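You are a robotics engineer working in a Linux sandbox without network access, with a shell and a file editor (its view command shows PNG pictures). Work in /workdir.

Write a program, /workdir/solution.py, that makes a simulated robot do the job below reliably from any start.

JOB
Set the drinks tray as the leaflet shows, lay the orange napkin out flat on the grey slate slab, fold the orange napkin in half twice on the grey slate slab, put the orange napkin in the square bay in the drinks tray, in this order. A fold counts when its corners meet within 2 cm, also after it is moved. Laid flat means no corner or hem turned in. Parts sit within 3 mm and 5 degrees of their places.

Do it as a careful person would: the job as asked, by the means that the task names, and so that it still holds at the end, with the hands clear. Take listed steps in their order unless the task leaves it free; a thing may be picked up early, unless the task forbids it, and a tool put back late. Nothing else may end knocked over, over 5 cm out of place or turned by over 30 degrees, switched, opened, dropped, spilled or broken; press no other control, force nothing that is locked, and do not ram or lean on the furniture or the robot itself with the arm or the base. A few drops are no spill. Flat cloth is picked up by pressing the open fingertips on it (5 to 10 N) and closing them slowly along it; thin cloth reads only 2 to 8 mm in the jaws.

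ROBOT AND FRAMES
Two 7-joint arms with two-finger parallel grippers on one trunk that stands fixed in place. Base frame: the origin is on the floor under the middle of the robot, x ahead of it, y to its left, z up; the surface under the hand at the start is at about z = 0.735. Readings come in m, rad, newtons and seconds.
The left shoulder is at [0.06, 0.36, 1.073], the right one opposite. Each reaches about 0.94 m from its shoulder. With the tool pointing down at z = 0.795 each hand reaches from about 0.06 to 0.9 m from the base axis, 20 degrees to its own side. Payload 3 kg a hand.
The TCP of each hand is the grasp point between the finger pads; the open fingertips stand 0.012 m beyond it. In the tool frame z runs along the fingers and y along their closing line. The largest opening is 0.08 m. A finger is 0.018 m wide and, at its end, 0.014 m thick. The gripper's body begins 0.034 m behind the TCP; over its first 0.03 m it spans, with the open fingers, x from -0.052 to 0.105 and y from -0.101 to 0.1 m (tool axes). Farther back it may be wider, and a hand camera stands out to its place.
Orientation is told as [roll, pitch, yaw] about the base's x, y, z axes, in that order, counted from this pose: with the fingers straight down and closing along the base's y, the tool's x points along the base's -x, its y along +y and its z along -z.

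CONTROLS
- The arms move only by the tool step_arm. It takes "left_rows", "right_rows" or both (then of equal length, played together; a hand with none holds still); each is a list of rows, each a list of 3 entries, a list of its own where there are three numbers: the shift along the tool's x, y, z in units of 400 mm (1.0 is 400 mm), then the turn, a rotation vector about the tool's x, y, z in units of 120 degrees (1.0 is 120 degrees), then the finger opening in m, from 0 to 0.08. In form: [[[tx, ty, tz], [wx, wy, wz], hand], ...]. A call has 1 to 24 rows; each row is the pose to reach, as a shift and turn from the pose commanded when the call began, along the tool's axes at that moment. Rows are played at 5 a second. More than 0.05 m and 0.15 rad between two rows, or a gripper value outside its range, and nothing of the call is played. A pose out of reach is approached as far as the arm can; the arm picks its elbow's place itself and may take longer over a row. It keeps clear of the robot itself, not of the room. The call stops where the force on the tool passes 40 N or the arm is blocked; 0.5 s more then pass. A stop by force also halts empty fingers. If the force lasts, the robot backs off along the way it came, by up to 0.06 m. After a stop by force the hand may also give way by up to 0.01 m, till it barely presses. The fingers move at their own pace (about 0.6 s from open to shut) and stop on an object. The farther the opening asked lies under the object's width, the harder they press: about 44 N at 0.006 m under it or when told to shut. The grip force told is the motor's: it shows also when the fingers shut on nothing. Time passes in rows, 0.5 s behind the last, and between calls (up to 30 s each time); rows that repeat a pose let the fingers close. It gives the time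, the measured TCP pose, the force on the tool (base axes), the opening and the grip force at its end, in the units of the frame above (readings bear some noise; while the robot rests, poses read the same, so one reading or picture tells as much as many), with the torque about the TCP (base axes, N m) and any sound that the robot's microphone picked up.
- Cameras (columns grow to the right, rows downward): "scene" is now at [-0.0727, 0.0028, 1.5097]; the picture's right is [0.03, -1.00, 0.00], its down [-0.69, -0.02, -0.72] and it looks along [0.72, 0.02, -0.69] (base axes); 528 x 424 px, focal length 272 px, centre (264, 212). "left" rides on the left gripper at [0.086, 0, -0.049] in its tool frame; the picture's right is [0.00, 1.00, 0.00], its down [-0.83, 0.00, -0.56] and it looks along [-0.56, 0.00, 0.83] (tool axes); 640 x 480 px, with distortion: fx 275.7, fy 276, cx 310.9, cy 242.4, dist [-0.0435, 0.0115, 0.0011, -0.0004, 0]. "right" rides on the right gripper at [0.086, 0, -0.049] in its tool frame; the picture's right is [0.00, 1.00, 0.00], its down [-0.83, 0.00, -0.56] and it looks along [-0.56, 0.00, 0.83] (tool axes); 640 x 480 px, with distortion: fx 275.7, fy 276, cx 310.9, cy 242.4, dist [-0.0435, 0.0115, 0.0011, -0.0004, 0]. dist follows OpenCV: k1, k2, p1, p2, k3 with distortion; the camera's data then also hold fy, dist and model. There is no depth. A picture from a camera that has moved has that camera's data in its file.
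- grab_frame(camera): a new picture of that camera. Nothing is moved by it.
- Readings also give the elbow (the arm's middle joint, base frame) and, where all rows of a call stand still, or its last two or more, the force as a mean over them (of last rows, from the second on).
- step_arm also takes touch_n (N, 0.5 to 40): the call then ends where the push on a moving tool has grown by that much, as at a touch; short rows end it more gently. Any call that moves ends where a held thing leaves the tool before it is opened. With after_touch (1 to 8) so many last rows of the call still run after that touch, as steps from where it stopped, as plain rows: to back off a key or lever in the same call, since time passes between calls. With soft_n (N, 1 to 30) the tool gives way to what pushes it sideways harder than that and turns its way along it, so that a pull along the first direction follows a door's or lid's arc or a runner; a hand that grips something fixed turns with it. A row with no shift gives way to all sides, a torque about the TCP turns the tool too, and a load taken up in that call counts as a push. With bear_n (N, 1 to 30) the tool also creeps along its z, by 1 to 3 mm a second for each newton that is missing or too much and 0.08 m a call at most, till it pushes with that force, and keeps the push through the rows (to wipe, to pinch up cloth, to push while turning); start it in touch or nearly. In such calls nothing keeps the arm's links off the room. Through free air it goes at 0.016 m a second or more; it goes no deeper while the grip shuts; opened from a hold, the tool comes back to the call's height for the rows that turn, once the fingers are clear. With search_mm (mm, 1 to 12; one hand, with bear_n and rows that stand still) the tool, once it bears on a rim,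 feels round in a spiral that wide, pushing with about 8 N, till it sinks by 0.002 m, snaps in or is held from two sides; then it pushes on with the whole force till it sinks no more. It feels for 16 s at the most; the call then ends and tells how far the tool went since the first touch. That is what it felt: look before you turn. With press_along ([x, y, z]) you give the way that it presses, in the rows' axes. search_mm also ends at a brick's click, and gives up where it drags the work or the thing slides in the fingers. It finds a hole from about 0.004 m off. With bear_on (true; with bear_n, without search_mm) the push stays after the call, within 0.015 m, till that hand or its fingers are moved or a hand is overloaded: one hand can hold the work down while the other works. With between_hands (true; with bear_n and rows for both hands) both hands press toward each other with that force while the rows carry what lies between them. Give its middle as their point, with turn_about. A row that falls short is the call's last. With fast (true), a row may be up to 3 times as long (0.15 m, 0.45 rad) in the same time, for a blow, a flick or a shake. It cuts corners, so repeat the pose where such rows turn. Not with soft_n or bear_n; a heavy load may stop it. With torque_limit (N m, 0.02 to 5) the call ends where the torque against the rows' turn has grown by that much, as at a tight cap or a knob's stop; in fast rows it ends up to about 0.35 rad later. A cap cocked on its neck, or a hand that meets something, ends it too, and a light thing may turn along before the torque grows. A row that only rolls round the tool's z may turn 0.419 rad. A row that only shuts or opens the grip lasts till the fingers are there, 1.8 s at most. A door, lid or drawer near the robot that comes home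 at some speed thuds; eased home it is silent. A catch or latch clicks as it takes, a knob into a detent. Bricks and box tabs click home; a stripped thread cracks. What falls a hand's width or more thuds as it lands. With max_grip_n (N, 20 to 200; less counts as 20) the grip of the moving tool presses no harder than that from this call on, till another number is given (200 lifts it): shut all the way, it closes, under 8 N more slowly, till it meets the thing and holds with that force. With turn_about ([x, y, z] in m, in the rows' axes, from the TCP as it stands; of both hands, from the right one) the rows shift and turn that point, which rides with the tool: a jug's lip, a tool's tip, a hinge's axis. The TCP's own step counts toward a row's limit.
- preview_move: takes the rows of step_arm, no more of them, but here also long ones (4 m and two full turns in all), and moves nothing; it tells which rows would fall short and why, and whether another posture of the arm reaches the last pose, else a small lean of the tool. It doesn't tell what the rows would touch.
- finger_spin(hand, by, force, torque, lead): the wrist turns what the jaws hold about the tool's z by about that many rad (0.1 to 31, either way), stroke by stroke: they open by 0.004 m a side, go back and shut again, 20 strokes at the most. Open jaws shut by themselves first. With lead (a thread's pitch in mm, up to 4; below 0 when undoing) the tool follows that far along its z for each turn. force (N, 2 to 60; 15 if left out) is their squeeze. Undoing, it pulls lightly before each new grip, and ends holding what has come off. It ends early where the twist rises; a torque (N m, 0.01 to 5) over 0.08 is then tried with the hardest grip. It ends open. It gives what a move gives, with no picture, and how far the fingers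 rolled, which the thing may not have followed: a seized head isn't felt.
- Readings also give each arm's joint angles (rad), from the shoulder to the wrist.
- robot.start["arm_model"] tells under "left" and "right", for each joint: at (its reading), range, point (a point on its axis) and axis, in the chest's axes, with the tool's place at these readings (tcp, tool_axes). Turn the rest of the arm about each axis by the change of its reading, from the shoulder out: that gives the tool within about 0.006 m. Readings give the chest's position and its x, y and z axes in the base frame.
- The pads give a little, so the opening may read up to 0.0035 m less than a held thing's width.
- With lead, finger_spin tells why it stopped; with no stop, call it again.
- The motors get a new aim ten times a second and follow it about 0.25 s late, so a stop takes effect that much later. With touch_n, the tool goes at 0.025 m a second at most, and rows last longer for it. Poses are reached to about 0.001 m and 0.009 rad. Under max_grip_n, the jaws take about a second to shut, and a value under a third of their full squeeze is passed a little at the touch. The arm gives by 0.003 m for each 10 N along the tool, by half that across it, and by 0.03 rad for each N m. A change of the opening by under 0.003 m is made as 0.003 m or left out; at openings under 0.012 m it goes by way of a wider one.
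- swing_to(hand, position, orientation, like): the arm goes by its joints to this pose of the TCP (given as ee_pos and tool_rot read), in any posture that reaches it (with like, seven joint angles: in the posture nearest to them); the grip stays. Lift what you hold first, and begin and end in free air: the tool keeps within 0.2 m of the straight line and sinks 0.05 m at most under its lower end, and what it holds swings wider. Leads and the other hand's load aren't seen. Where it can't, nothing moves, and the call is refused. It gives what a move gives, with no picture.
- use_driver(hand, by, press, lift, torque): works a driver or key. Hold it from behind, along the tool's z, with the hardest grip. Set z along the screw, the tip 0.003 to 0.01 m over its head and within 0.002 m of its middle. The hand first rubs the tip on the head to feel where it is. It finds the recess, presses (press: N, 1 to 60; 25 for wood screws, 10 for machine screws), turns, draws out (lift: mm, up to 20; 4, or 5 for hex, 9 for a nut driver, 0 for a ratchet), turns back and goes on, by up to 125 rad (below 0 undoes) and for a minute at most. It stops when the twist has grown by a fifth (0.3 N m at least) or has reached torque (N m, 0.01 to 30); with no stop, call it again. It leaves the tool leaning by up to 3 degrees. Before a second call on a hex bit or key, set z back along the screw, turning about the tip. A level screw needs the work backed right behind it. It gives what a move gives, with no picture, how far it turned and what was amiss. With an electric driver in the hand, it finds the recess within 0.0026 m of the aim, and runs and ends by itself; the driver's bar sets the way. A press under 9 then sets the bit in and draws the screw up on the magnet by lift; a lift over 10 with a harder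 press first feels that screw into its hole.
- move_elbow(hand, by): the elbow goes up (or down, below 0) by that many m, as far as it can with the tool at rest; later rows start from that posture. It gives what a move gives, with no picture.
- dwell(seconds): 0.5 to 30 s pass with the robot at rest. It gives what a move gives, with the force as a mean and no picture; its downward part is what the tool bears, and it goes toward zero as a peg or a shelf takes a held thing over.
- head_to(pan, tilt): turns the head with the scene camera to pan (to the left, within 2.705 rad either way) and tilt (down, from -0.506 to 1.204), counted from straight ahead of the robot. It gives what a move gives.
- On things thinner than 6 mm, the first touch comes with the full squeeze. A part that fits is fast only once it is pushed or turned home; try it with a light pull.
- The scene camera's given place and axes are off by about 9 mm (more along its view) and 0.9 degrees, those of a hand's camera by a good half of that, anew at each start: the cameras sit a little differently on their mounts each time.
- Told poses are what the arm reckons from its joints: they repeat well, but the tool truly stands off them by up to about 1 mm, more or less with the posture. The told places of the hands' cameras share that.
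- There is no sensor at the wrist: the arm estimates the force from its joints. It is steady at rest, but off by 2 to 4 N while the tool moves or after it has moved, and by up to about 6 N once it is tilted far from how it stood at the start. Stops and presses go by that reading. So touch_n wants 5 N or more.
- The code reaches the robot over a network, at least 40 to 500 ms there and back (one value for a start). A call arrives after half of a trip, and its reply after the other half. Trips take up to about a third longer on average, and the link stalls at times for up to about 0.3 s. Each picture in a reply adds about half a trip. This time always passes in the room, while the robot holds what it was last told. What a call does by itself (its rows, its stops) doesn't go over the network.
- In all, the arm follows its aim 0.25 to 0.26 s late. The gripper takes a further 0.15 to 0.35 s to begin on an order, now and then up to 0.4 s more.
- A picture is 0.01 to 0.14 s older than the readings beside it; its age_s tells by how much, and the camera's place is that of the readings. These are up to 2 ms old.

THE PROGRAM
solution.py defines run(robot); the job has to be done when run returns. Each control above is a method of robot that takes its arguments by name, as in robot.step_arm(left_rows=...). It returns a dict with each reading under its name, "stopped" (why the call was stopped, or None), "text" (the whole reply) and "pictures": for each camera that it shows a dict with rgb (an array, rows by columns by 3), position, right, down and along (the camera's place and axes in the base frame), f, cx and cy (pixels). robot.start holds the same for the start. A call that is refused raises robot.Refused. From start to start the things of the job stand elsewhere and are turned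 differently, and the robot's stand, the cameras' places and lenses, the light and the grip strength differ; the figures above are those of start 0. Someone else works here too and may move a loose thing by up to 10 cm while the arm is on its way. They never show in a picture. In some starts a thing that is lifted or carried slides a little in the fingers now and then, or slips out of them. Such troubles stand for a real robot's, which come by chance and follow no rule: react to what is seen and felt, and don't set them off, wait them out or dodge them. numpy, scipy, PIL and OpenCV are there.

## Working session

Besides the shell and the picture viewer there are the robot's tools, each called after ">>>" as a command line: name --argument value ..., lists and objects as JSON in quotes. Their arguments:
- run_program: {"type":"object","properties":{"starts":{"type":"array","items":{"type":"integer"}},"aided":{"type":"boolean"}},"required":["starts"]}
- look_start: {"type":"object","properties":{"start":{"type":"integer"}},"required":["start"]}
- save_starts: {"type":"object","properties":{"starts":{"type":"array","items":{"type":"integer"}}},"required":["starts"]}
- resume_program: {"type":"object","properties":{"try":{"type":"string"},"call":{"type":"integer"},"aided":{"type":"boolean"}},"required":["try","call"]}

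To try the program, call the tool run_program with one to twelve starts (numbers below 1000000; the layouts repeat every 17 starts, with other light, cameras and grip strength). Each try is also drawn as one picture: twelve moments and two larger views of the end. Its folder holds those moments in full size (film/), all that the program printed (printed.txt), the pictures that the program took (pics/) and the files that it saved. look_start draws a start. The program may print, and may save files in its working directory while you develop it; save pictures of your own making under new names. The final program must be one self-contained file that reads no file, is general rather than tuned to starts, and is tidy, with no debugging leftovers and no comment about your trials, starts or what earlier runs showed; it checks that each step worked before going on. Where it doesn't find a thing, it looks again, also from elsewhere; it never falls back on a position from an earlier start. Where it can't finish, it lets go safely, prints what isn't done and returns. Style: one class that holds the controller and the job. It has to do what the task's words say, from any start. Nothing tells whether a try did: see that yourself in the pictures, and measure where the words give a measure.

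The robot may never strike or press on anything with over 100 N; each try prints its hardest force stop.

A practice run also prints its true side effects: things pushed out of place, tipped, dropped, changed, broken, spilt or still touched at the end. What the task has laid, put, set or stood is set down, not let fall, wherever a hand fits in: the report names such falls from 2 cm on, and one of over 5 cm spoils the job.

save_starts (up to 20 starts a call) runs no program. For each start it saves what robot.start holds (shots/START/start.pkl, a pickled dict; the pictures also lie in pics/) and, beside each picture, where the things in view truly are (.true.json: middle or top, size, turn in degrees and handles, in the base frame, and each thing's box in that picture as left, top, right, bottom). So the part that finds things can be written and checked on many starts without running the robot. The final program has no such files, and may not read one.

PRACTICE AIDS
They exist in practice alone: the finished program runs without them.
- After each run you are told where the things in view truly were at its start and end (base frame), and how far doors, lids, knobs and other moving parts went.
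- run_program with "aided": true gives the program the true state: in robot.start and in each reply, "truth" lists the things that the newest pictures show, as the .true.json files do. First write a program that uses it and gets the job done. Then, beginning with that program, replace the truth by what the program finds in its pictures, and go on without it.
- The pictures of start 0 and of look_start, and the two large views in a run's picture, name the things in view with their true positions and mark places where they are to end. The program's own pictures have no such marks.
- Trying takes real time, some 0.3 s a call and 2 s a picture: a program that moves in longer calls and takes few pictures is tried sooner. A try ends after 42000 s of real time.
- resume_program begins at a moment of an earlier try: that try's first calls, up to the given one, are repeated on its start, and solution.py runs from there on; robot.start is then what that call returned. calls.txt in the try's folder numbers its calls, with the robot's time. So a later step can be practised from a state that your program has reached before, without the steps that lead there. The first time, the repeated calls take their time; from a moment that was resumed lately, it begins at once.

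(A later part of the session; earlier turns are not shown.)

>>> run_program --starts '[0,3,8,11]' --aided true

```text
start 0: the program ran to its end; ended at 1401 s after 535 calls; force stops 0; side effects: aperitif lid on the floor; picture: runs/009_start0/film.png
truly, at the start (base frame, m): walnut drinks tray middle [0.782, -0.018, 0.746], turned 80.0 degrees; walnut wine decanter middle [0.858, -0.311, 0.799], turned -165.0 degrees; amber glass stopper middle [0.745, -0.262, 0.753], turned -100.0 degrees; green liqueur glass middle [0.532, -0.031, 0.762], turned 97.0 degrees; green liqueur glass middle [0.566, 0.134, 0.762], turned 172.0 degrees; green liqueur glass middle [0.595, -0.088, 0.762], turned -99.0 degrees; green liqueur glass middle [0.598, -0.011, 0.762], turned 92.0 degrees; green liqueur glass middle [0.544, -0.296, 0.762], turned -6.0 degrees; green liqueur glass middle [0.606, -0.21, 0.762], turned -73.0 degrees; yellow olive pot middle [0.63, -0.286, 0.759], turned 2.0 degrees; yellow pot lid middle [0.574, -0.374, 0.75], turned -114.0 degrees; orange napkin middle [0.7, 0.343, 0.751], its own corners [[0.73, 0.403, 0.736], [0.717, 0.276, 0.736], [0.732, 0.311, 0.766], [0.619, 0.429, 0.736]], 31% lying open; grey slate slab top [0.72, 0.313, 0.735], turned 0.0 degrees; square bay in the drinks tray top [0.765, -0.111, 0.743], turned 80.0 degrees; wooden stopper ring middle [0.738, -0.342, 0.743], turned -90.0 degrees
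truly, at the end (base frame, m): walnut drinks tray middle [0.781, -0.018, 0.746], turned 80.0 degrees; walnut wine decanter middle [0.736, -0.106, 0.77], turned 44.0 degrees; amber glass stopper middle [0.742, 0.025, 0.761], turned 164.0 degrees; green liqueur glass middle [0.532, -0.031, 0.762], turned 97.0 degrees; green liqueur glass middle [0.627, 0.13, 0.752], turned 47.0 degrees; green liqueur glass middle [0.595, -0.088, 0.762], turned -99.0 degrees; green liqueur glass middle [0.598, -0.011, 0.762], turned 92.0 degrees; green liqueur glass middle [0.544, -0.296, 0.762], turned -6.0 degrees; green liqueur glass middle [0.606, -0.21, 0.762], turned -73.0 degrees; yellow olive pot middle [0.664, -0.337, 0.759], turned -8.0 degrees; yellow pot lid middle [0.462, -0.708, 0.016], turned -153.0 degrees; orange napkin middle [0.699, 0.345, 0.75], its own corners [[0.73, 0.405, 0.736], [0.717, 0.276, 0.736], [0.729, 0.311, 0.77], [0.617, 0.431, 0.737]], 32% lying open; grey slate slab top [0.72, 0.313, 0.735], turned 0.0 degrees; small round cheese middle [0.58, 0.742, 0.756], turned 120.0 degrees; green roof middle [0.645, 0.597, 0.759], turned -90.0 degrees; small round cheese middle [0.58, 0.812, 0.756], turned 50.0 degrees
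the hands cannot get at the stopper

start 3: the program ran to its end; ended at 306 s after 138 calls; force stops 0; side effects: none; picture: runs/009_start3/film.png
truly, at the start (base frame, m): walnut drinks tray middle [0.796, -0.043, 0.746], turned -87.0 degrees; walnut wine decanter middle [0.932, -0.327, 0.799], turned 167.0 degrees; amber glass stopper middle [0.736, -0.292, 0.754], turned -81.0 degrees; green liqueur glass middle [0.637, 0.107, 0.762], turned -52.0 degrees; green liqueur glass middle [0.574, -0.005, 0.762], turned -92.0 degrees; green liqueur glass middle [0.61, -0.161, 0.762], turned 88.0 degrees; green liqueur glass middle [0.629, -0.069, 0.762], turned -168.0 degrees; green liqueur glass middle [0.54, -0.11, 0.762], turned 18.0 degrees; green liqueur glass middle [0.652, -0.307, 0.762], turned -118.0 degrees; yellow olive pot middle [0.819, -0.303, 0.759], turned 5.0 degrees; yellow pot lid middle [0.563, -0.26, 0.75], turned -92.0 degrees; orange napkin middle [0.712, 0.366, 0.751], its own corners [[0.708, 0.426, 0.736], [0.778, 0.365, 0.736], [0.714, 0.301, 0.736], [0.622, 0.434, 0.736]], 33% lying open; grey slate slab top [0.72, 0.313, 0.735], turned 0.0 degrees; square bay in the drinks tray top [0.791, 0.052, 0.743], turned -87.0 degrees; brass acorn cap middle [0.785, 0.515, 0.747], turned -90.0 degrees; green roof middle [0.645, 0.597, 0.759], turned -90.0 degrees
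truly, at the end (base frame, m): walnut drinks tray middle [0.796, -0.043, 0.746], turned -87.0 degrees; walnut wine decanter middle [0.984, -0.335, 0.799], turned 163.0 degrees; amber glass stopper middle [0.749, -0.277, 0.753], turned -25.0 degrees; green liqueur glass middle [0.637, 0.107, 0.762], turned -52.0 degrees; green liqueur glass middle [0.596, -0.034, 0.754], turned -163.0 degrees; green liqueur glass middle [0.61, -0.161, 0.762], turned 88.0 degrees; green liqueur glass middle [0.629, -0.069, 0.762], turned -167.0 degrees; green liqueur glass middle [0.54, -0.11, 0.762], turned 18.0 degrees; green liqueur glass middle [0.652, -0.307, 0.762], turned -118.0 degrees; yellow olive pot middle [0.805, -0.314, 0.759], turned 5.0 degrees; yellow pot lid middle [0.57, -0.285, 0.75], turned -92.0 degrees; orange napkin middle [0.712, 0.366, 0.751], its own corners [[0.708, 0.426, 0.736], [0.778, 0.365, 0.736], [0.714, 0.301, 0.736], [0.622, 0.434, 0.736]], 33% lying open; grey slate slab top [0.72, 0.313, 0.735], turned 0.0 degrees; square bay in the drinks tray top [0.791, 0.052, 0.743], turned -87.0 degrees; small round cheese middle [0.58, 0.742, 0.756], turned 120.0 degrees; green roof middle [0.645, 0.597, 0.759], turned -90.0 degrees
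the hands cannot get at the decanter

start 8: the program ran to its end; ended at 579 s after 277 calls; force stops 0; side effects: none; picture: runs/009_start8/film.png
truly, at the start (base frame, m): walnut drinks tray middle [0.793, 0.004, 0.746], turned -88.0 degrees; walnut wine decanter middle [0.907, -0.344, 0.799], turned 169.0 degrees; amber glass stopper middle [0.617, -0.217, 0.753], turned -92.0 degrees; green liqueur glass middle [0.596, 0.097, 0.762], turned -56.0 degrees; green liqueur glass middle [0.628, -0.077, 0.762], turned 160.0 degrees; green liqueur glass middle [0.526, 0.054, 0.762], turned 71.0 degrees; green liqueur glass middle [0.555, -0.261, 0.762], turned -85.0 degrees; green liqueur glass middle [0.55, -0.09, 0.762], turned 7.0 degrees; green liqueur glass middle [0.602, 0.004, 0.762], turned -50.0 degrees; yellow olive pot middle [0.771, -0.268, 0.759], turned -87.0 degrees; yellow pot lid middle [0.692, -0.273, 0.75], turned 161.0 degrees; orange napkin middle [0.647, 0.312, 0.752], its own corners [[0.67, 0.363, 0.736], [0.694, 0.277, 0.736], [0.654, 0.297, 0.772], [0.587, 0.408, 0.736]], 33% lying open; grey slate slab top [0.72, 0.313, 0.735], turned 0.0 degrees; square bay in the drinks tray top [0.789, 0.099, 0.743], turned -88.0 degrees; wooden stopper ring middle [0.738, -0.342, 0.743], turned -90.0 degrees; brass acorn cap middle [0.785, 0.515, 0.747], turned -90.0 degrees
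truly, at the end (base frame, m): walnut drinks tray middle [0.793, 0.004, 0.746], turned -88.0 degrees; walnut wine decanter middle [0.84, -0.029, 0.807], turned 159.0 degrees; amber glass stopper middle [0.84, -0.029, 0.874], turned -69.0 degrees; green liqueur glass middle [0.732, -0.105, 0.77], turned -94.0 degrees; green liqueur glass middle [0.863, -0.156, 0.77], turned 173.0 degrees; green liqueur glass middle [0.799, -0.158, 0.77], turned 56.0 degrees; green liqueur glass middle [0.735, -0.16, 0.77], turned -144.0 degrees; green liqueur glass middle [0.861, -0.098, 0.77], turned 7.0 degrees; green liqueur glass middle [0.796, -0.102, 0.77], turned -101.0 degrees; yellow olive pot middle [0.744, -0.034, 0.767], turned -75.0 degrees; yellow pot lid middle [0.744, -0.034, 0.799], turned 152.0 degrees; orange napkin middle [0.647, 0.312, 0.752], its own corners [[0.67, 0.363, 0.736], [0.694, 0.277, 0.736], [0.654, 0.297, 0.772], [0.587, 0.408, 0.736]], 33% lying open; grey slate slab top [0.72, 0.313, 0.735], turned 0.0 degrees; square bay in the drinks tray top [0.789, 0.099, 0.743], turned -88.0 degrees; small round cheese middle [0.58, 0.742, 0.756], turned 120.0 degrees; green roof middle [0.645, 0.597, 0.759], turned -90.0 degrees

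start 11: the program ran to its end; ended at 1744 s after 689 calls; force stops 0; side effects: aperitif pot broken; picture: runs/009_start11/film.png
truly, at the start (base frame, m): walnut drinks tray middle [0.787, -0.067, 0.746], turned -94.0 degrees; walnut wine decanter middle [0.807, -0.332, 0.799], turned -94.0 degrees; amber glass stopper middle [0.735, -0.323, 0.754], turned -86.0 degrees; green liqueur glass middle [0.598, 0.119, 0.762], turned -100.0 degrees; green liqueur glass middle [0.607, 0.017, 0.762], turned 115.0 degrees; green liqueur glass middle [0.534, 0.018, 0.762], turned 168.0 degrees; green liqueur glass middle [0.569, -0.131, 0.762], turned 104.0 degrees; green liqueur glass middle [0.534, -0.219, 0.762], turned -2.0 degrees; green liqueur glass middle [0.604, -0.21, 0.762], turned -153.0 degrees; yellow olive pot middle [0.67, -0.368, 0.759], turned -89.0 degrees; yellow pot lid middle [0.58, -0.338, 0.75], turned -36.0 degrees; orange napkin middle [0.685, 0.237, 0.75], its own corners [[0.693, 0.295, 0.736], [0.732, 0.222, 0.738], [0.739, 0.235, 0.761], [0.588, 0.304, 0.736]], 30% lying open; grey slate slab top [0.72, 0.313, 0.735], turned 0.0 degrees; square bay in the drinks tray top [0.793, 0.028, 0.743], turned -94.0 degrees; wooden stopper ring middle [0.735, -0.323, 0.743], turned -86.0 degrees
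truly, at the end (base frame, m): walnut drinks tray middle [0.787, -0.07, 0.746], turned -94.0 degrees; walnut wine decanter middle [0.83, -0.108, 0.807], turned -71.0 degrees; amber glass stopper middle [0.829, -0.108, 0.874], turned 109.0 degrees; green liqueur glass middle [0.604, 0.08, 0.752], turned 5.0 degrees; green liqueur glass middle [0.607, 0.017, 0.762], turned 115.0 degrees; green liqueur glass middle [0.534, 0.018, 0.762], turned 168.0 degrees; green liqueur glass middle [0.569, -0.131, 0.762], turned 104.0 degrees; green liqueur glass middle [0.534, -0.219, 0.762], turned -2.0 degrees; green liqueur glass middle [0.604, -0.21, 0.762], turned -153.0 degrees; yellow olive pot middle [13.545, 10.562, -59.98], turned -96.0 degrees; yellow pot lid middle [0.555, -0.377, 0.75], turned -37.0 degrees; orange napkin middle [0.685, 0.237, 0.75], its own corners [[0.693, 0.295, 0.736], [0.732, 0.222, 0.738], [0.739, 0.235, 0.761], [0.588, 0.304, 0.736]], 30% lying open; grey slate slab top [0.72, 0.313, 0.735], turned 0.0 degrees; square bay in the drinks tray top [0.793, 0.025, 0.743], turned -94.0 degrees; small round cheese middle [0.58, 0.742, 0.756], turned 120.0 degrees; green roof middle [0.645, 0.597, 0.759], turned -90.0 degrees
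a pot is not in its place
```

```bash
cd /workdir; ls; ls dev; wc -l dev/p*.py dev/xlib.py
```

```text
dev
lsall.py
pics
runs
shots
solution.py
start0
v
ba.pkl
base0.py
build.sh
cal.pkl
lg.sh
mont.py
off.py
p0_head.py
p1_motion.py
p2_camera.py
p3_trayvision.py
p4_partvision.py
p5_plan.py
p6_tray.py
t_ba.py
t_cal.py
t_det.py
t_prof.py
x1.py
x2.py
x3.py
x4.py
xlib.py
  144 dev/p0_head.py
   77 dev/p1_motion.py
  100 dev/p2_camera.py
  102 dev/p3_trayvision.py
  238 dev/p4_partvision.py
  121 dev/p5_plan.py
  315 dev/p6_tray.py
   68 dev/xlib.py
 1165 total
```

```bash
cd /workdir; cat dev/p0_head.py dev/p1_motion.py
```

```text
"""Set the drinks tray, then spread the napkin on the slab, fold it twice and put it in the tray's bay."""

import itertools
from types import SimpleNamespace

import cv2
import numpy as np
from scipy import ndimage
from scipy.optimize import least_squares
from scipy.spatial.transform import Rotation

HANDS = ("left", "right")
SIDE = {"left": 1.0, "right": -1.0}
OTHER = {"left": "right", "right": "left"}
UP = np.array([0.0, 0.0, 1.0])
FINGERS_DOWN = np.diag([-1.0, 1.0, -1.0])
TABLE = 0.735

# Sections of a finger: z, half width, inner and outer face counted from the pad.
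FINGER = ((0.012, 0.009, 0.0, 0.014), (-0.008, 0.009, 0.0, 0.016), (-0.009, 0.009, 0.005, 0.016),
          (-0.022, 0.011, 0.011, 0.026), (-0.04, 0.011, 0.009, 0.027))
# The hand as boxes (low and high corner) and drums (radius, from z, to z) in the tool frame.
HAND_BOXES = np.array([[(-19, -104, -122), (19, 104, -34)], [(-26, -65, -110), (26, 65, -58)], [(-32, 0, -157), (32, 90, -115)],
                       [(-53, -17, -82), (-26, 17, -43)], [(72, -24, -88), (116, 24, -44)], [(26, -10, -100), (80, 10, -68)]]) / 1000
HAND_DRUMS = ((0.033, -0.11, -0.08), (0.044, -0.29, -0.107))
WRIST_BACK, WRIST_ASIDE, ARM_LENGTH = 0.207, 0.088, 0.719
EYE, GAZE = np.array([0.086, 0.0, -0.049]), np.array([-0.56, 0.0, 0.83])

# The tray in its own frame: u runs from the bay to the glasses, v to the left of that.
TRAY_HALF = np.array([0.195, 0.102])
TRAY_TOP, TRAY_FLOOR = TABLE + 0.022, TABLE + 0.009
BAY_MIDDLE, BAY_HALF = np.array([-0.095, 0.0]), np.array([0.092, 0.094])
SEATS = {"decanter": [(0.036, 0.046)], "pot": [(0.036, -0.05)],
         "glass": [(u, v) for u in (0.106, 0.162) for v in (0.064, 0.0, -0.064)]}
SEAT_RADIUS = {"decanter": 0.0288, "pot": 0.0288, "glass": 0.0176}
LEAFLET_WIDTH = 0.42

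# The parts are round: (radius, height) from the foot up.
PROFILES = {kind: np.array(profile) / 1000 for kind, profile in {
    "decanter": [(26.5, 0), (28, 2.7), (28, 75), (12.9, 100), (12.2, 121), (14.3, 122.6), (14.9, 128)],
    "stopper": [(6.1, 0), (7.5, 3.2), (7.8, 15), (10, 15.2), (14.8, 18.2), (14.7, 30.7), (8.7, 37.3)],
    "pot": [(24.7, 0), (27.9, 3.2), (27.9, 46.6), (27.1, 48.2)],
    "lid": [(20.5, 0), (22.5, 5.8), (27.6, 6.1), (28.2, 10.6), (7.7, 15.6), (9, 27.5), (5.7, 31.2)],
    "glass": [(16.8, 0), (18.8, 54.2)],
    "ring": [(19, 0), (19, 16)]}.items()}
# Shapes whose outlines show within those of the parts.
INSIDES = {kind: np.array(profile) / 1000 for kind, profile in {
    "decanter": [(24.2, 6.5), (25.3, 73.5), (18.7, 84)],
    "pot": [(23.3, 48.2), (23.3, 48.4)],
    "lid": [(7.7, 15.6), (9, 27.5), (5.7, 31.2)],
    "glass": [(15.5, 11.4), (17, 53.8)]}.items()}
# What to look for round each part's axis: colour, height, inner and outer radius, weight.
MARKS = {
    "pot": [("yellow", 0.047, 0.0235, 0.028, 0.7), ("dark", 0.047, 0, 0.02, 0.5), ("dark", 0.047, 0.024, 0.028, -0.5), ("yellow", 0.047, 0.034, 0.04, -0.5)],
    "lid": [("yellow", 0.01, 0.012, 0.026, 0.8), ("green", 0.027, 0, 0.006, 0.4), ("green", 0.027, 0.012, 0.017, -0.8), ("yellow", 0.01, 0.033, 0.04, -0.8)],
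    "glass": [("green", 0.008, 0, 0.014, 0.6), ("green", 0.045, 0, 0.016, 0.6), ("green", 0.025, 0.025, 0.032, -1.0)],
    "decanter": [("wine", 0.012, 0, 0.023, 0.6), ("wine", 0.07, 0, 0.023, 0.6), ("wine", 0.04, 0.038, 0.05, -1.2)],
    "stopper": [("amber", 0.026, 0, 0.013, 1.2), ("amber", 0.026, 0.019, 0.027, -1.2)],
    "ring": [("walnut", 0.012, 0.008, 0.018, 1.2), ("walnut", 0.012, 0.024, 0.032, -1.5)]}
# What shows of each part however it lies: a colour, and the height and radius of a ball full of it.
BLOBS = {"pot": ("yellow", 0.022, 0.022), "lid": ("yellow", 0.008, 0.018), "glass": ("green", 0.027, 0.015),
         "decanter": ("wine", 0.043, 0.024), "stopper": ("amber", 0.024, 0.011)}
# The ways a fallen part may point: tilt from upright and step between headings, in degrees.
TUMBLES = ((0, 360), (22, 40), (45, 24), (68, 15), (90, 6), (112, 20), (137, 24), (179, 360))
# Freedoms of a fit are rows of a shift of the part's foot and a change of its axis.
SLIDING, FLOATING = np.eye(6)[:2], np.eye(6)[:3]
COUNTS = {"pot": 1, "lid": 1, "glass": 6, "decanter": 1, "stopper": 1, "ring": 1}
# How high over its foot the fingertips take each part, and how wide it is there.
GRIPS = {"decanter": (0.098, 0.027), "stopper": (0.0185, 0.029), "pot": (0.033, 0.056), "lid": (0.0175, 0.017), "glass": (0.035, 0.037)}
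# The part that each closure sits in, and how deep.
CLOSES = {"stopper": ("decanter", 0.015), "lid": ("pot", 0.006)}
# Where each hand looks from in a survey: x, y counted from the tray, z, yaw, pitch.
TOURS = {"left": ((0.66, 0.16, 0.98, 0.0, 0.15), (0.68, -0.01, 0.95, 0.0, 0.15), (0.74, 0.16, 0.98, -1.57, 0.1),
                  (0.73, 0.06, 0.94, -3.14, 0.45), (0.6, 0.1, 0.94, -3.14, 0.45)),
         "right": ((0.66, -0.02, 0.98, 0.0, 0.15), (0.64, -0.28, 0.98, 0.0, 0.15), (0.74, -0.18, 0.98, 1.57, 0.1),
                   (0.73, -0.04, 0.94, 3.14, 0.45), (0.59, -0.27, 0.95, 3.14, 0.45), (0.79, -0.3, 0.96, 3.14, 0.5))}
# Close looks at the empty tray, which pin down how each camera sits on its hand.
CLOSE_LOOKS = {"left": ((0.72, 0.08, 0.835, -1.4, 0.0), (0.75, 0.04, 0.835, -0.3, -0.15)),
               "right": ((0.74, -0.06, 0.835, 1.4, 0.0), (0.75, -0.02, 0.835, 0.3, -0.15))}
PITCHES, YAWS = np.radians(np.arange(-140, 141, 2.5)), np.radians(np.arange(-180, 180, 7.5))


class Unfinished(Exception):
    """A step of the job could not be done."""


def attitude(yaw=0.0, pitch=0.0, roll=0.0):
    """Tool axes (as columns) for angles counted from the fingers-down pose."""
    return Rotation.from_euler("xyz", [roll, pitch, yaw]).as_matrix() @ FINGERS_DOWN


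def turn_between(a, b):
    return Rotation.from_matrix(a.T @ b).as_rotvec()


def turned(axes, rotvec):
    return axes @ rotation(rotvec)


def swing(a, b):
    """The shortest rotation vector that takes direction a to direction b."""
    normal = np.cross(a, b)
    return unit(normal) * np.arctan2(length(normal), np.sum(a * b, axis=-1))[..., None]


def rotation(rotvec):
    return Rotation.from_rotvec(rotvec).as_matrix()


def length(v):
    return np.linalg.norm(v, axis=-1)


def unit(v):
    v = np.asarray(v, float)
    return v / np.maximum(length(v), 1e-12)[..., None]


def heading(angle):
    return np.stack([np.cos(angle), np.sin(angle)], axis=-1)


def bearing(v):
    return np.arctan2(v[..., 1], v[..., 0])


def across(v):
    return np.stack([-v[..., 1], v[..., 0]], axis=-1)


def wrap(angle, period=2 * np.pi):
    return (angle + period / 2) % period - period / 2


def ramp(value, low, high):
    return np.clip((value - low) / (high - low), 0.0, 1.0)


def at(xy, z):
    """Points of the plan view lifted to height z."""
    xy = np.asarray(xy, float)[..., :2]
    return np.concatenate([xy, np.broadcast_to(z, xy.shape[:-1])[..., None]], axis=-1)


class DrinksTrayJob:
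    def __init__(self, robot):
        self.robot = robot
        self.state = dict(robot.start)
        self.opening = {hand: 0.08 for hand in HANDS}
        chest = np.array(self.state["chest position"])
        self.shoulder = {hand: chest + self.state["arm_model"][hand]["point"][0] for hand in HANDS}
        self.mount = {camera: np.zeros(6) for camera in (*HANDS, "scene")}
        self.white = {camera: np.array([210.0, 203.0, 183.0]) for camera in self.mount}
        self.tray = None
        self.parts = []
        self.held = {hand: None for hand in HANDS}
        self.leaflet = self.heap = np.zeros((0, 3))

    # ------------------------------------------------------------------ motion

    def pose(self, hand):
        roll, pitch, yaw = self.state[hand + "_tool_rot"]
        return np.array(self.state[hand + "_ee_pos"]), attitude(yaw, pitch, roll)

    def width(self, hand):
        return self.state[hand + "_width"]

    def play(self, paths, **options):
        """Run equally long lists of (position, axes, opening), one a hand; gives the reason of a stop."""
        while any(paths.values()):
            lead = max(self.rows_needed(self.pose(hand), path[0], 0.048, 0.145) for hand, path in paths.items())
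            paths = {hand: self.line(self.pose(hand), path[0], lead, path[0][2]) + path[1:] for hand, path in paths.items()}
            rows = {}
            for hand, path in paths.items():
                origin, axes = self.pose(hand)
                self.opening[hand] = path[:24][-1][2]
                rows[hand + "_rows"] = [[((p - origin) @ axes / 0.4).tolist(), (turn_between(axes, r) / np.radians(120)).tolist(), float(w)]
                                        for p, r, w in path[:24]]
            self.state.update(self.robot.step_arm(**rows, **options))
            if self.state["stopped"]:
                return self.state["stopped"]
            paths = {hand: path[24:] for hand, path in paths.items()}
        return None

    @staticmethod
    def rows_needed(start, end, step, turn=0.13):
        return max(1, int(np.ceil(max(length(end[0] - start[0]) / step, length(turn_between(start[1], end[1])) / turn))))

    @staticmethod
    def line(start, end, count, opening):
        rotvec = turn_between(start[1], end[1])
        return [(start[0] + (end[0] - start[0]) * s, turned(start[1], rotvec * s), opening)
                for s in np.arange(1, count + 1) / count]

    def through(self, hand, poses, opening=None, step=0.04, **options):
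        """Move one hand along straight lines through the poses."""
        opening = self.opening[hand] if opening is None else opening
        path, last = [], self.pose(hand)
        for pose in poses:
            path += self.line(last, pose, self.rows_needed(last, pose, step), opening)
            last = pose
        return self.play({hand: path}, **options)

    def move(self, hand, position=None, axes=None, opening=None, step=0.04, **options):
        position = self.pose(hand)[0] if position is None else np.asarray(position, float)
        axes = self.pose(hand)[1] if axes is None else axes
        return self.through(hand, [(position, axes)], opening, step, **options)

    def together(self, routes, step=0.04, **options):
        """Move both hands in time with each other through as many poses each."""
        paths, last = {hand: [] for hand in routes}, {hand: self.pose(hand) for hand in routes}
        for poses in zip(*routes.values()):
            count = max(self.rows_needed(last[hand], pose, step) for hand, pose in zip(routes, poses))
            for hand, pose in zip(routes, poses):
                paths[hand] += self.line(last[hand], pose, count, self.opening[hand])
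                last[hand] = pose
        return self.play(paths, **options)

    def fingers(self, hand, openings, **options):
        return self.play({hand: [(*self.pose(hand), w) for w in openings]}, **options)
```

```bash
cd /workdir; cat dev/p2_camera.py dev/p3_trayvision.py
```

```text
    # ----------------------------------------------------------------- cameras

    def look(self, camera):
        return self.view_of(camera, self.robot.grab_frame(camera=camera)["pictures"][camera])

    def view_of(self, camera, picture):
        rgb = cv2.GaussianBlur(np.asarray(picture["rgb"], np.float32), (0, 0), 0.6)
        view = SimpleNamespace(
            camera=camera, rgb=rgb, origin=np.array(picture["position"], float),
            axes=Rotation.from_matrix(np.column_stack([picture[k] for k in ("right", "down", "along")])).as_matrix(),
            focal=np.array([picture["f"], picture.get("fy", picture["f"])]),
            centre=np.array([picture["cx"], picture["cy"]]), dist=np.array(picture.get("dist", np.zeros(5)), float),
            free=np.ones(rgb.shape[:2], np.uint8))
        if camera in HANDS:
            view.tool, view.gap = self.pose(camera), self.width(camera)
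            self.mask_fingers(view)
        return view

    def mask_fingers(self, view):
        """Mark the pixels that the camera's own hand covers."""
        position, axes = view.tool
        view.free[:] = 1
        for side in (-1, 1):
            for low, high in zip(FINGER[:-1], FINGER[1:]):
                corners = np.array([(x * half, side * (view.gap / 2 + y), z) for z, half, inner, outer in (low, high)
                                    for x in (-1, 1) for y in (inner, outer)])
                self.paint(view, view.free, position + corners @ axes.T, 0)
        palm = np.array([(x, y, -0.037) for x in (-0.02, 0.02) for y in np.linspace(-0.04, 0.04, 5)])
        view.free[max(0, int(self.project(view, position + palm @ axes.T)[:, 1].min())):] = 0
        margin = 4 if self.mount[view.camera].any() else 22
        view.free = cv2.erode(view.free, cv2.getStructuringElement(cv2.MORPH_ELLIPSE, (2 * margin + 1,) * 2))

    def paint(self, view, canvas, points, value):
        cv2.fillConvexPoly(canvas, cv2.convexHull(np.round(self.project(view, points)).astype(np.int32)), value)

    def frame(self, view):
        """The camera's place and axes with the error of its mount taken out."""
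        mount = self.mount[view.camera]
        return view.origin + view.axes @ mount[:3], turned(view.axes, mount[3:])

    def project(self, view, points):
        origin, axes = self.frame(view)
        local = (points - origin) @ axes
        depth = np.maximum(local[..., 2], 0.005)
        x, y = local[..., 0] / depth, local[..., 1] / depth
        k1, k2, p1, p2, k3 = view.dist[:5]
        r2 = np.minimum(x * x + y * y, 3.0)
        gain = 1 + r2 * (k1 + r2 * (k2 + r2 * k3)) + np.clip(2 * (p1 * y + p2 * x), -0.02, 0.02)
        return np.stack([x * gain + p2 * r2, y * gain + p1 * r2], axis=-1) * view.focal + view.centre

    def rays(self, view, pixels):
        matrix = np.array([[view.focal[0], 0, view.centre[0]], [0, view.focal[1], view.centre[1]], [0, 0, 1]])
        flat = cv2.undistortPoints(np.asarray(pixels, float).reshape(-1, 1, 2), matrix, view.dist)
        return unit(at(flat.reshape(np.shape(pixels)), 1.0) @ self.frame(view)[1].T)

    @staticmethod
    def sample(image, pixels):
        flat = np.asarray(pixels, np.float32).reshape(-1, 2)
        padded = np.resize(flat, (-(-max(len(flat), 1) // 512), 512, 2))
        values = cv2.remap(image, padded, None, cv2.INTER_LINEAR, borderMode=cv2.BORDER_REPLICATE)
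        return values.reshape(-1, *image.shape[2:])[:len(flat)].reshape(pixels.shape[:-1] + image.shape[2:])

    def in_sight(self, view, pixels, free=None):
        size = np.array(view.rgb.shape[1::-1])
        return np.all((pixels > 2) & (pixels < size - 3), axis=-1) & (self.sample(view.free if free is None else free, pixels) > 0)

    @staticmethod
    def grid(low, high, pitch):
        return np.stack(np.meshgrid(*(np.arange(a, b, pitch) for a, b in zip(low, high)), indexing="ij"), axis=-1)

    def plan_view(self, view, points):
        """The colours at these points of the room, and which of them the view shows."""
        pixels = self.project(view, points)
        return self.sample(view.rgb, pixels), self.in_sight(view, pixels)

    def tones(self, view, rgb=None):
        """Redness, yellowness and lightness, each as a logarithm and counted from the bay's lining."""
        tone = np.log(((view.rgb if rgb is None else rgb) + 14.0) / (self.white[view.camera] + 14.0).astype(np.float32))
        return tone[..., 0] - tone[..., 1], tone[..., 1] - tone[..., 2], np.maximum(tone[..., 0], tone[..., 1])

    def edge_strength(self, view, pixels, normals, offsets, rising=False):
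        """How sharply the colour changes along each normal; where rising is set, only getting brighter counts."""
        probes = pixels[:, None] + offsets[:, None] * normals[:, None]
        profile = sum(self.sample(view.rgb, probes + k * across(normals)[:, None]) for k in (-1, 0, 1)) / 3
        slope = 2 * ndimage.gaussian_filter1d(profile, 1.1, axis=1, order=1, mode="nearest")
        return np.where(np.reshape(rising, (-1, 1)), np.maximum(slope.sum(-1), 0) / 3 ** 0.5, length(slope))

    def find_edges(self, view, pixels, normals, reach, rising=False, free=None):
        """Where the picture's edges cross these normals, and how clear they are (0 to 1)."""
        offsets = np.arange(-reach - 2, reach + 2.01, 0.5)
        strength = self.edge_strength(view, pixels, normals, offsets, rising)[:, 3:-3]
        middle, offsets = strength[:, 1:-1], offsets[4:-4]
        peaks = (middle >= strength[:, :-2]) & (middle > strength[:, 2:])
        best = np.argmax(peaks * middle * np.exp(-0.5 * (offsets / reach) ** 2), axis=1)
        rows = np.arange(len(best))
        before, peak, after = (strength[rows, best + k] for k in range(3))
        shift = offsets[best] + np.clip(0.25 * (after - before) / np.maximum(2 * peak - before - after, 1e-6), -0.5, 0.5)
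        seen = np.all([self.in_sight(view, pixels + k * (reach + 1) * normals, free) for k in (-1, 0, 1)], axis=0)
        return pixels + shift[:, None] * normals, seen * peaks[rows, best] * ramp(peak, 3.0, 17.0)

    # ---------------------------------------------------------- seeing the tray

    def on_tray(self, uv, tray=None):
        """Points of the tray's own frame in the plan of the room."""
        tray = self.tray if tray is None else tray
        uv = np.asarray(uv, float)
        return tray[:2] + uv[..., :1] * heading(tray[2]) + uv[..., 1:2] * across(heading(tray[2]))

    def in_tray(self, xy):
        offset = np.asarray(xy)[..., :2] - self.tray[:2]
        return np.stack([offset @ heading(self.tray[2]), offset @ across(heading(self.tray[2]))], axis=-1)

    def spot_tray(self, views):
        """The rough pose of the tray from its pale bay in dark wood."""
        pitch = 0.004
        places = self.grid((0.36, -0.75), (1.16, 0.6), pitch)
        total, count = np.zeros(places.shape[:2]), np.zeros(places.shape[:2])
        for view in views:
            colours, seen = self.plan_view(view, at(places, TRAY_TOP - 0.005))
            if seen.any():
                level = np.log(colours + 25.0) @ [-1.0, 2.0, 0.0]
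                total += seen * (level - np.median(level[seen]))
                count += seen
        picture = (total / np.maximum(count, 1)).astype(np.float32)
        window = self.grid((-0.24, -0.24), (0.242, 0.242), pitch)
        best = (-1.0, None)
        for angle in np.radians(np.arange(-180, 180, 2.0)):
            uv = np.stack([window @ heading(angle), window @ across(heading(angle))], axis=-1)
            bay = np.all(np.abs(uv - BAY_MIDDLE) < BAY_HALF, axis=-1)
            body = np.all(np.abs(uv) < TRAY_HALF, axis=-1)
            around = np.all(np.abs(uv) < TRAY_HALF + 0.016, axis=-1).astype(np.float32)
            pattern = np.where(bay, 1.0, np.where(body, 0.0, 0.6))
            pattern = (around * (pattern - np.average(pattern, weights=around))).astype(np.float32)
            mean, square = (cv2.matchTemplate(picture ** k, around, cv2.TM_CCORR) for k in (1, 2))
            spread = np.sqrt(np.maximum(square - mean ** 2 / around.sum(), 0) + 0.01 * around.sum())
            match = cv2.matchTemplate(picture, pattern, cv2.TM_CCORR) / spread / np.linalg.norm(pattern)
            i, j = np.unravel_index(match.argmax(), match.shape)
            if match[i, j] > best[0]:
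                best = (float(match[i, j]), np.array([*(places[i, j] - window[0, 0]), angle]))
        return best[1]

    def tray_edges(self, view, bay_only):
        """Points (u, v, z) on the tray's edges that this view shows, their bright sides and their kinds."""
        eye = self.in_tray(self.frame(view)[0])
        points, bright, rising = [], [], []
        for axis, sign in itertools.product((0, 1), (-1, 1)):
            out, along = sign * np.eye(2)[axis], np.eye(2)[1 - axis]
            for middle, half, is_bay in ((BAY_MIDDLE, BAY_HALF, True), (np.zeros(2), TRAY_HALF, False)):
                inside = (eye - middle) @ out < half[axis]
                if is_bay or (inside and not bay_only):
                    steps = np.arange(0.016 - half[1 - axis], half[1 - axis] - 0.015, 0.005)
                    points.append(at(middle + out * half[axis] + steps[:, None] * along, TRAY_FLOOR if is_bay and inside else TRAY_TOP))
                    bright.append(np.tile(-out if is_bay else out, (len(steps), 1)))
                    rising.append(np.full(len(steps), is_bay))
        for kind, seats in ({} if bay_only else SEATS).items():
            ring = heading(np.arange(0, 2 * np.pi, 0.004 / SEAT_RADIUS[kind]))
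            for seat in seats:
                points.append(at(seat + SEAT_RADIUS[kind] * ring, TRAY_TOP))
                bright.append(ring)
                rising.append(np.full(len(ring), True))
        return np.concatenate(points), np.concatenate(bright), np.concatenate(rising)

    def match_tray(self, view, reach, free=None):
        points, bright, rising = self.tray_edges(view, reach > 8)
        pixels, beside, ahead = (self.project(view, at(self.on_tray(points[:, :2] + 0.001 * shift), points[:, 2]))
                                 for shift in (0 * bright, across(bright), bright))
        normals = across(unit(beside - pixels))
        normals *= np.sign(np.sum(normals * (ahead - pixels), axis=1))[:, None]
        found, weights = self.find_edges(view, pixels, normals, reach, rising, free)
        shown = self.in_sight(view, pixels, free)
        return SimpleNamespace(view=view, points=points[shown], found=found[shown], normals=normals[shown], weights=weights[shown])

    def tray_misfit(self, match, tray):
        pixels = self.project(match.view, at(self.on_tray(match.points, tray), match.points[:, 2]))
        return np.sum((pixels - match.found) * match.normals, axis=1)

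    def fit_tray(self, views, reaches=(5, 3, 2), calibrate=None):
        """Fit the tray's pose to its edges, and with it the mount of the camera to calibrate.

        Gives for each view the share of its edge points that agree."""
        masks = [self.unhidden(view) for view in views]
        for reach in reaches:
            matches = [self.match_tray(view, reach, free) for view, free in zip(views, masks)]

            def misfit(values):
                terms = [(values[:3] - self.tray) / [0.01, 0.01, 0.05]]
                if calibrate:
                    self.mount[calibrate] = values[3:].copy()
                    terms.append(values[3:] / np.repeat([0.003, 0.006], 3))
                return np.concatenate(terms + [m.weights * self.tray_misfit(m, values[:3]) for m in matches])

            start = np.concatenate([self.tray, self.mount[calibrate] if calibrate else []])
            values = least_squares(misfit, start, loss="soft_l1" if reach > 8 else "cauchy", f_scale=reach / 5, x_scale=0.001, max_nfev=25).x
            misfit(values)
            self.tray = values[:3]
        return [np.sum((np.abs(self.tray_misfit(m, self.tray)) < 1.2) & (m.weights > 0.05)) / max(len(m.points), 40) for m in matches]

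    def balance_colours(self, views):
        lining = at(self.on_tray(self.grid(BAY_MIDDLE - 0.05, BAY_MIDDLE + 0.05, 0.004)), TRAY_FLOOR)
        shades = [np.median(colours[seen], axis=0) for colours, seen in (self.plan_view(v, lining) for v in views) if seen.sum() > 50]
        self.white[views[0].camera] = np.median([shade for shade in shades if shade.max() < 245] or shades, axis=0)
```

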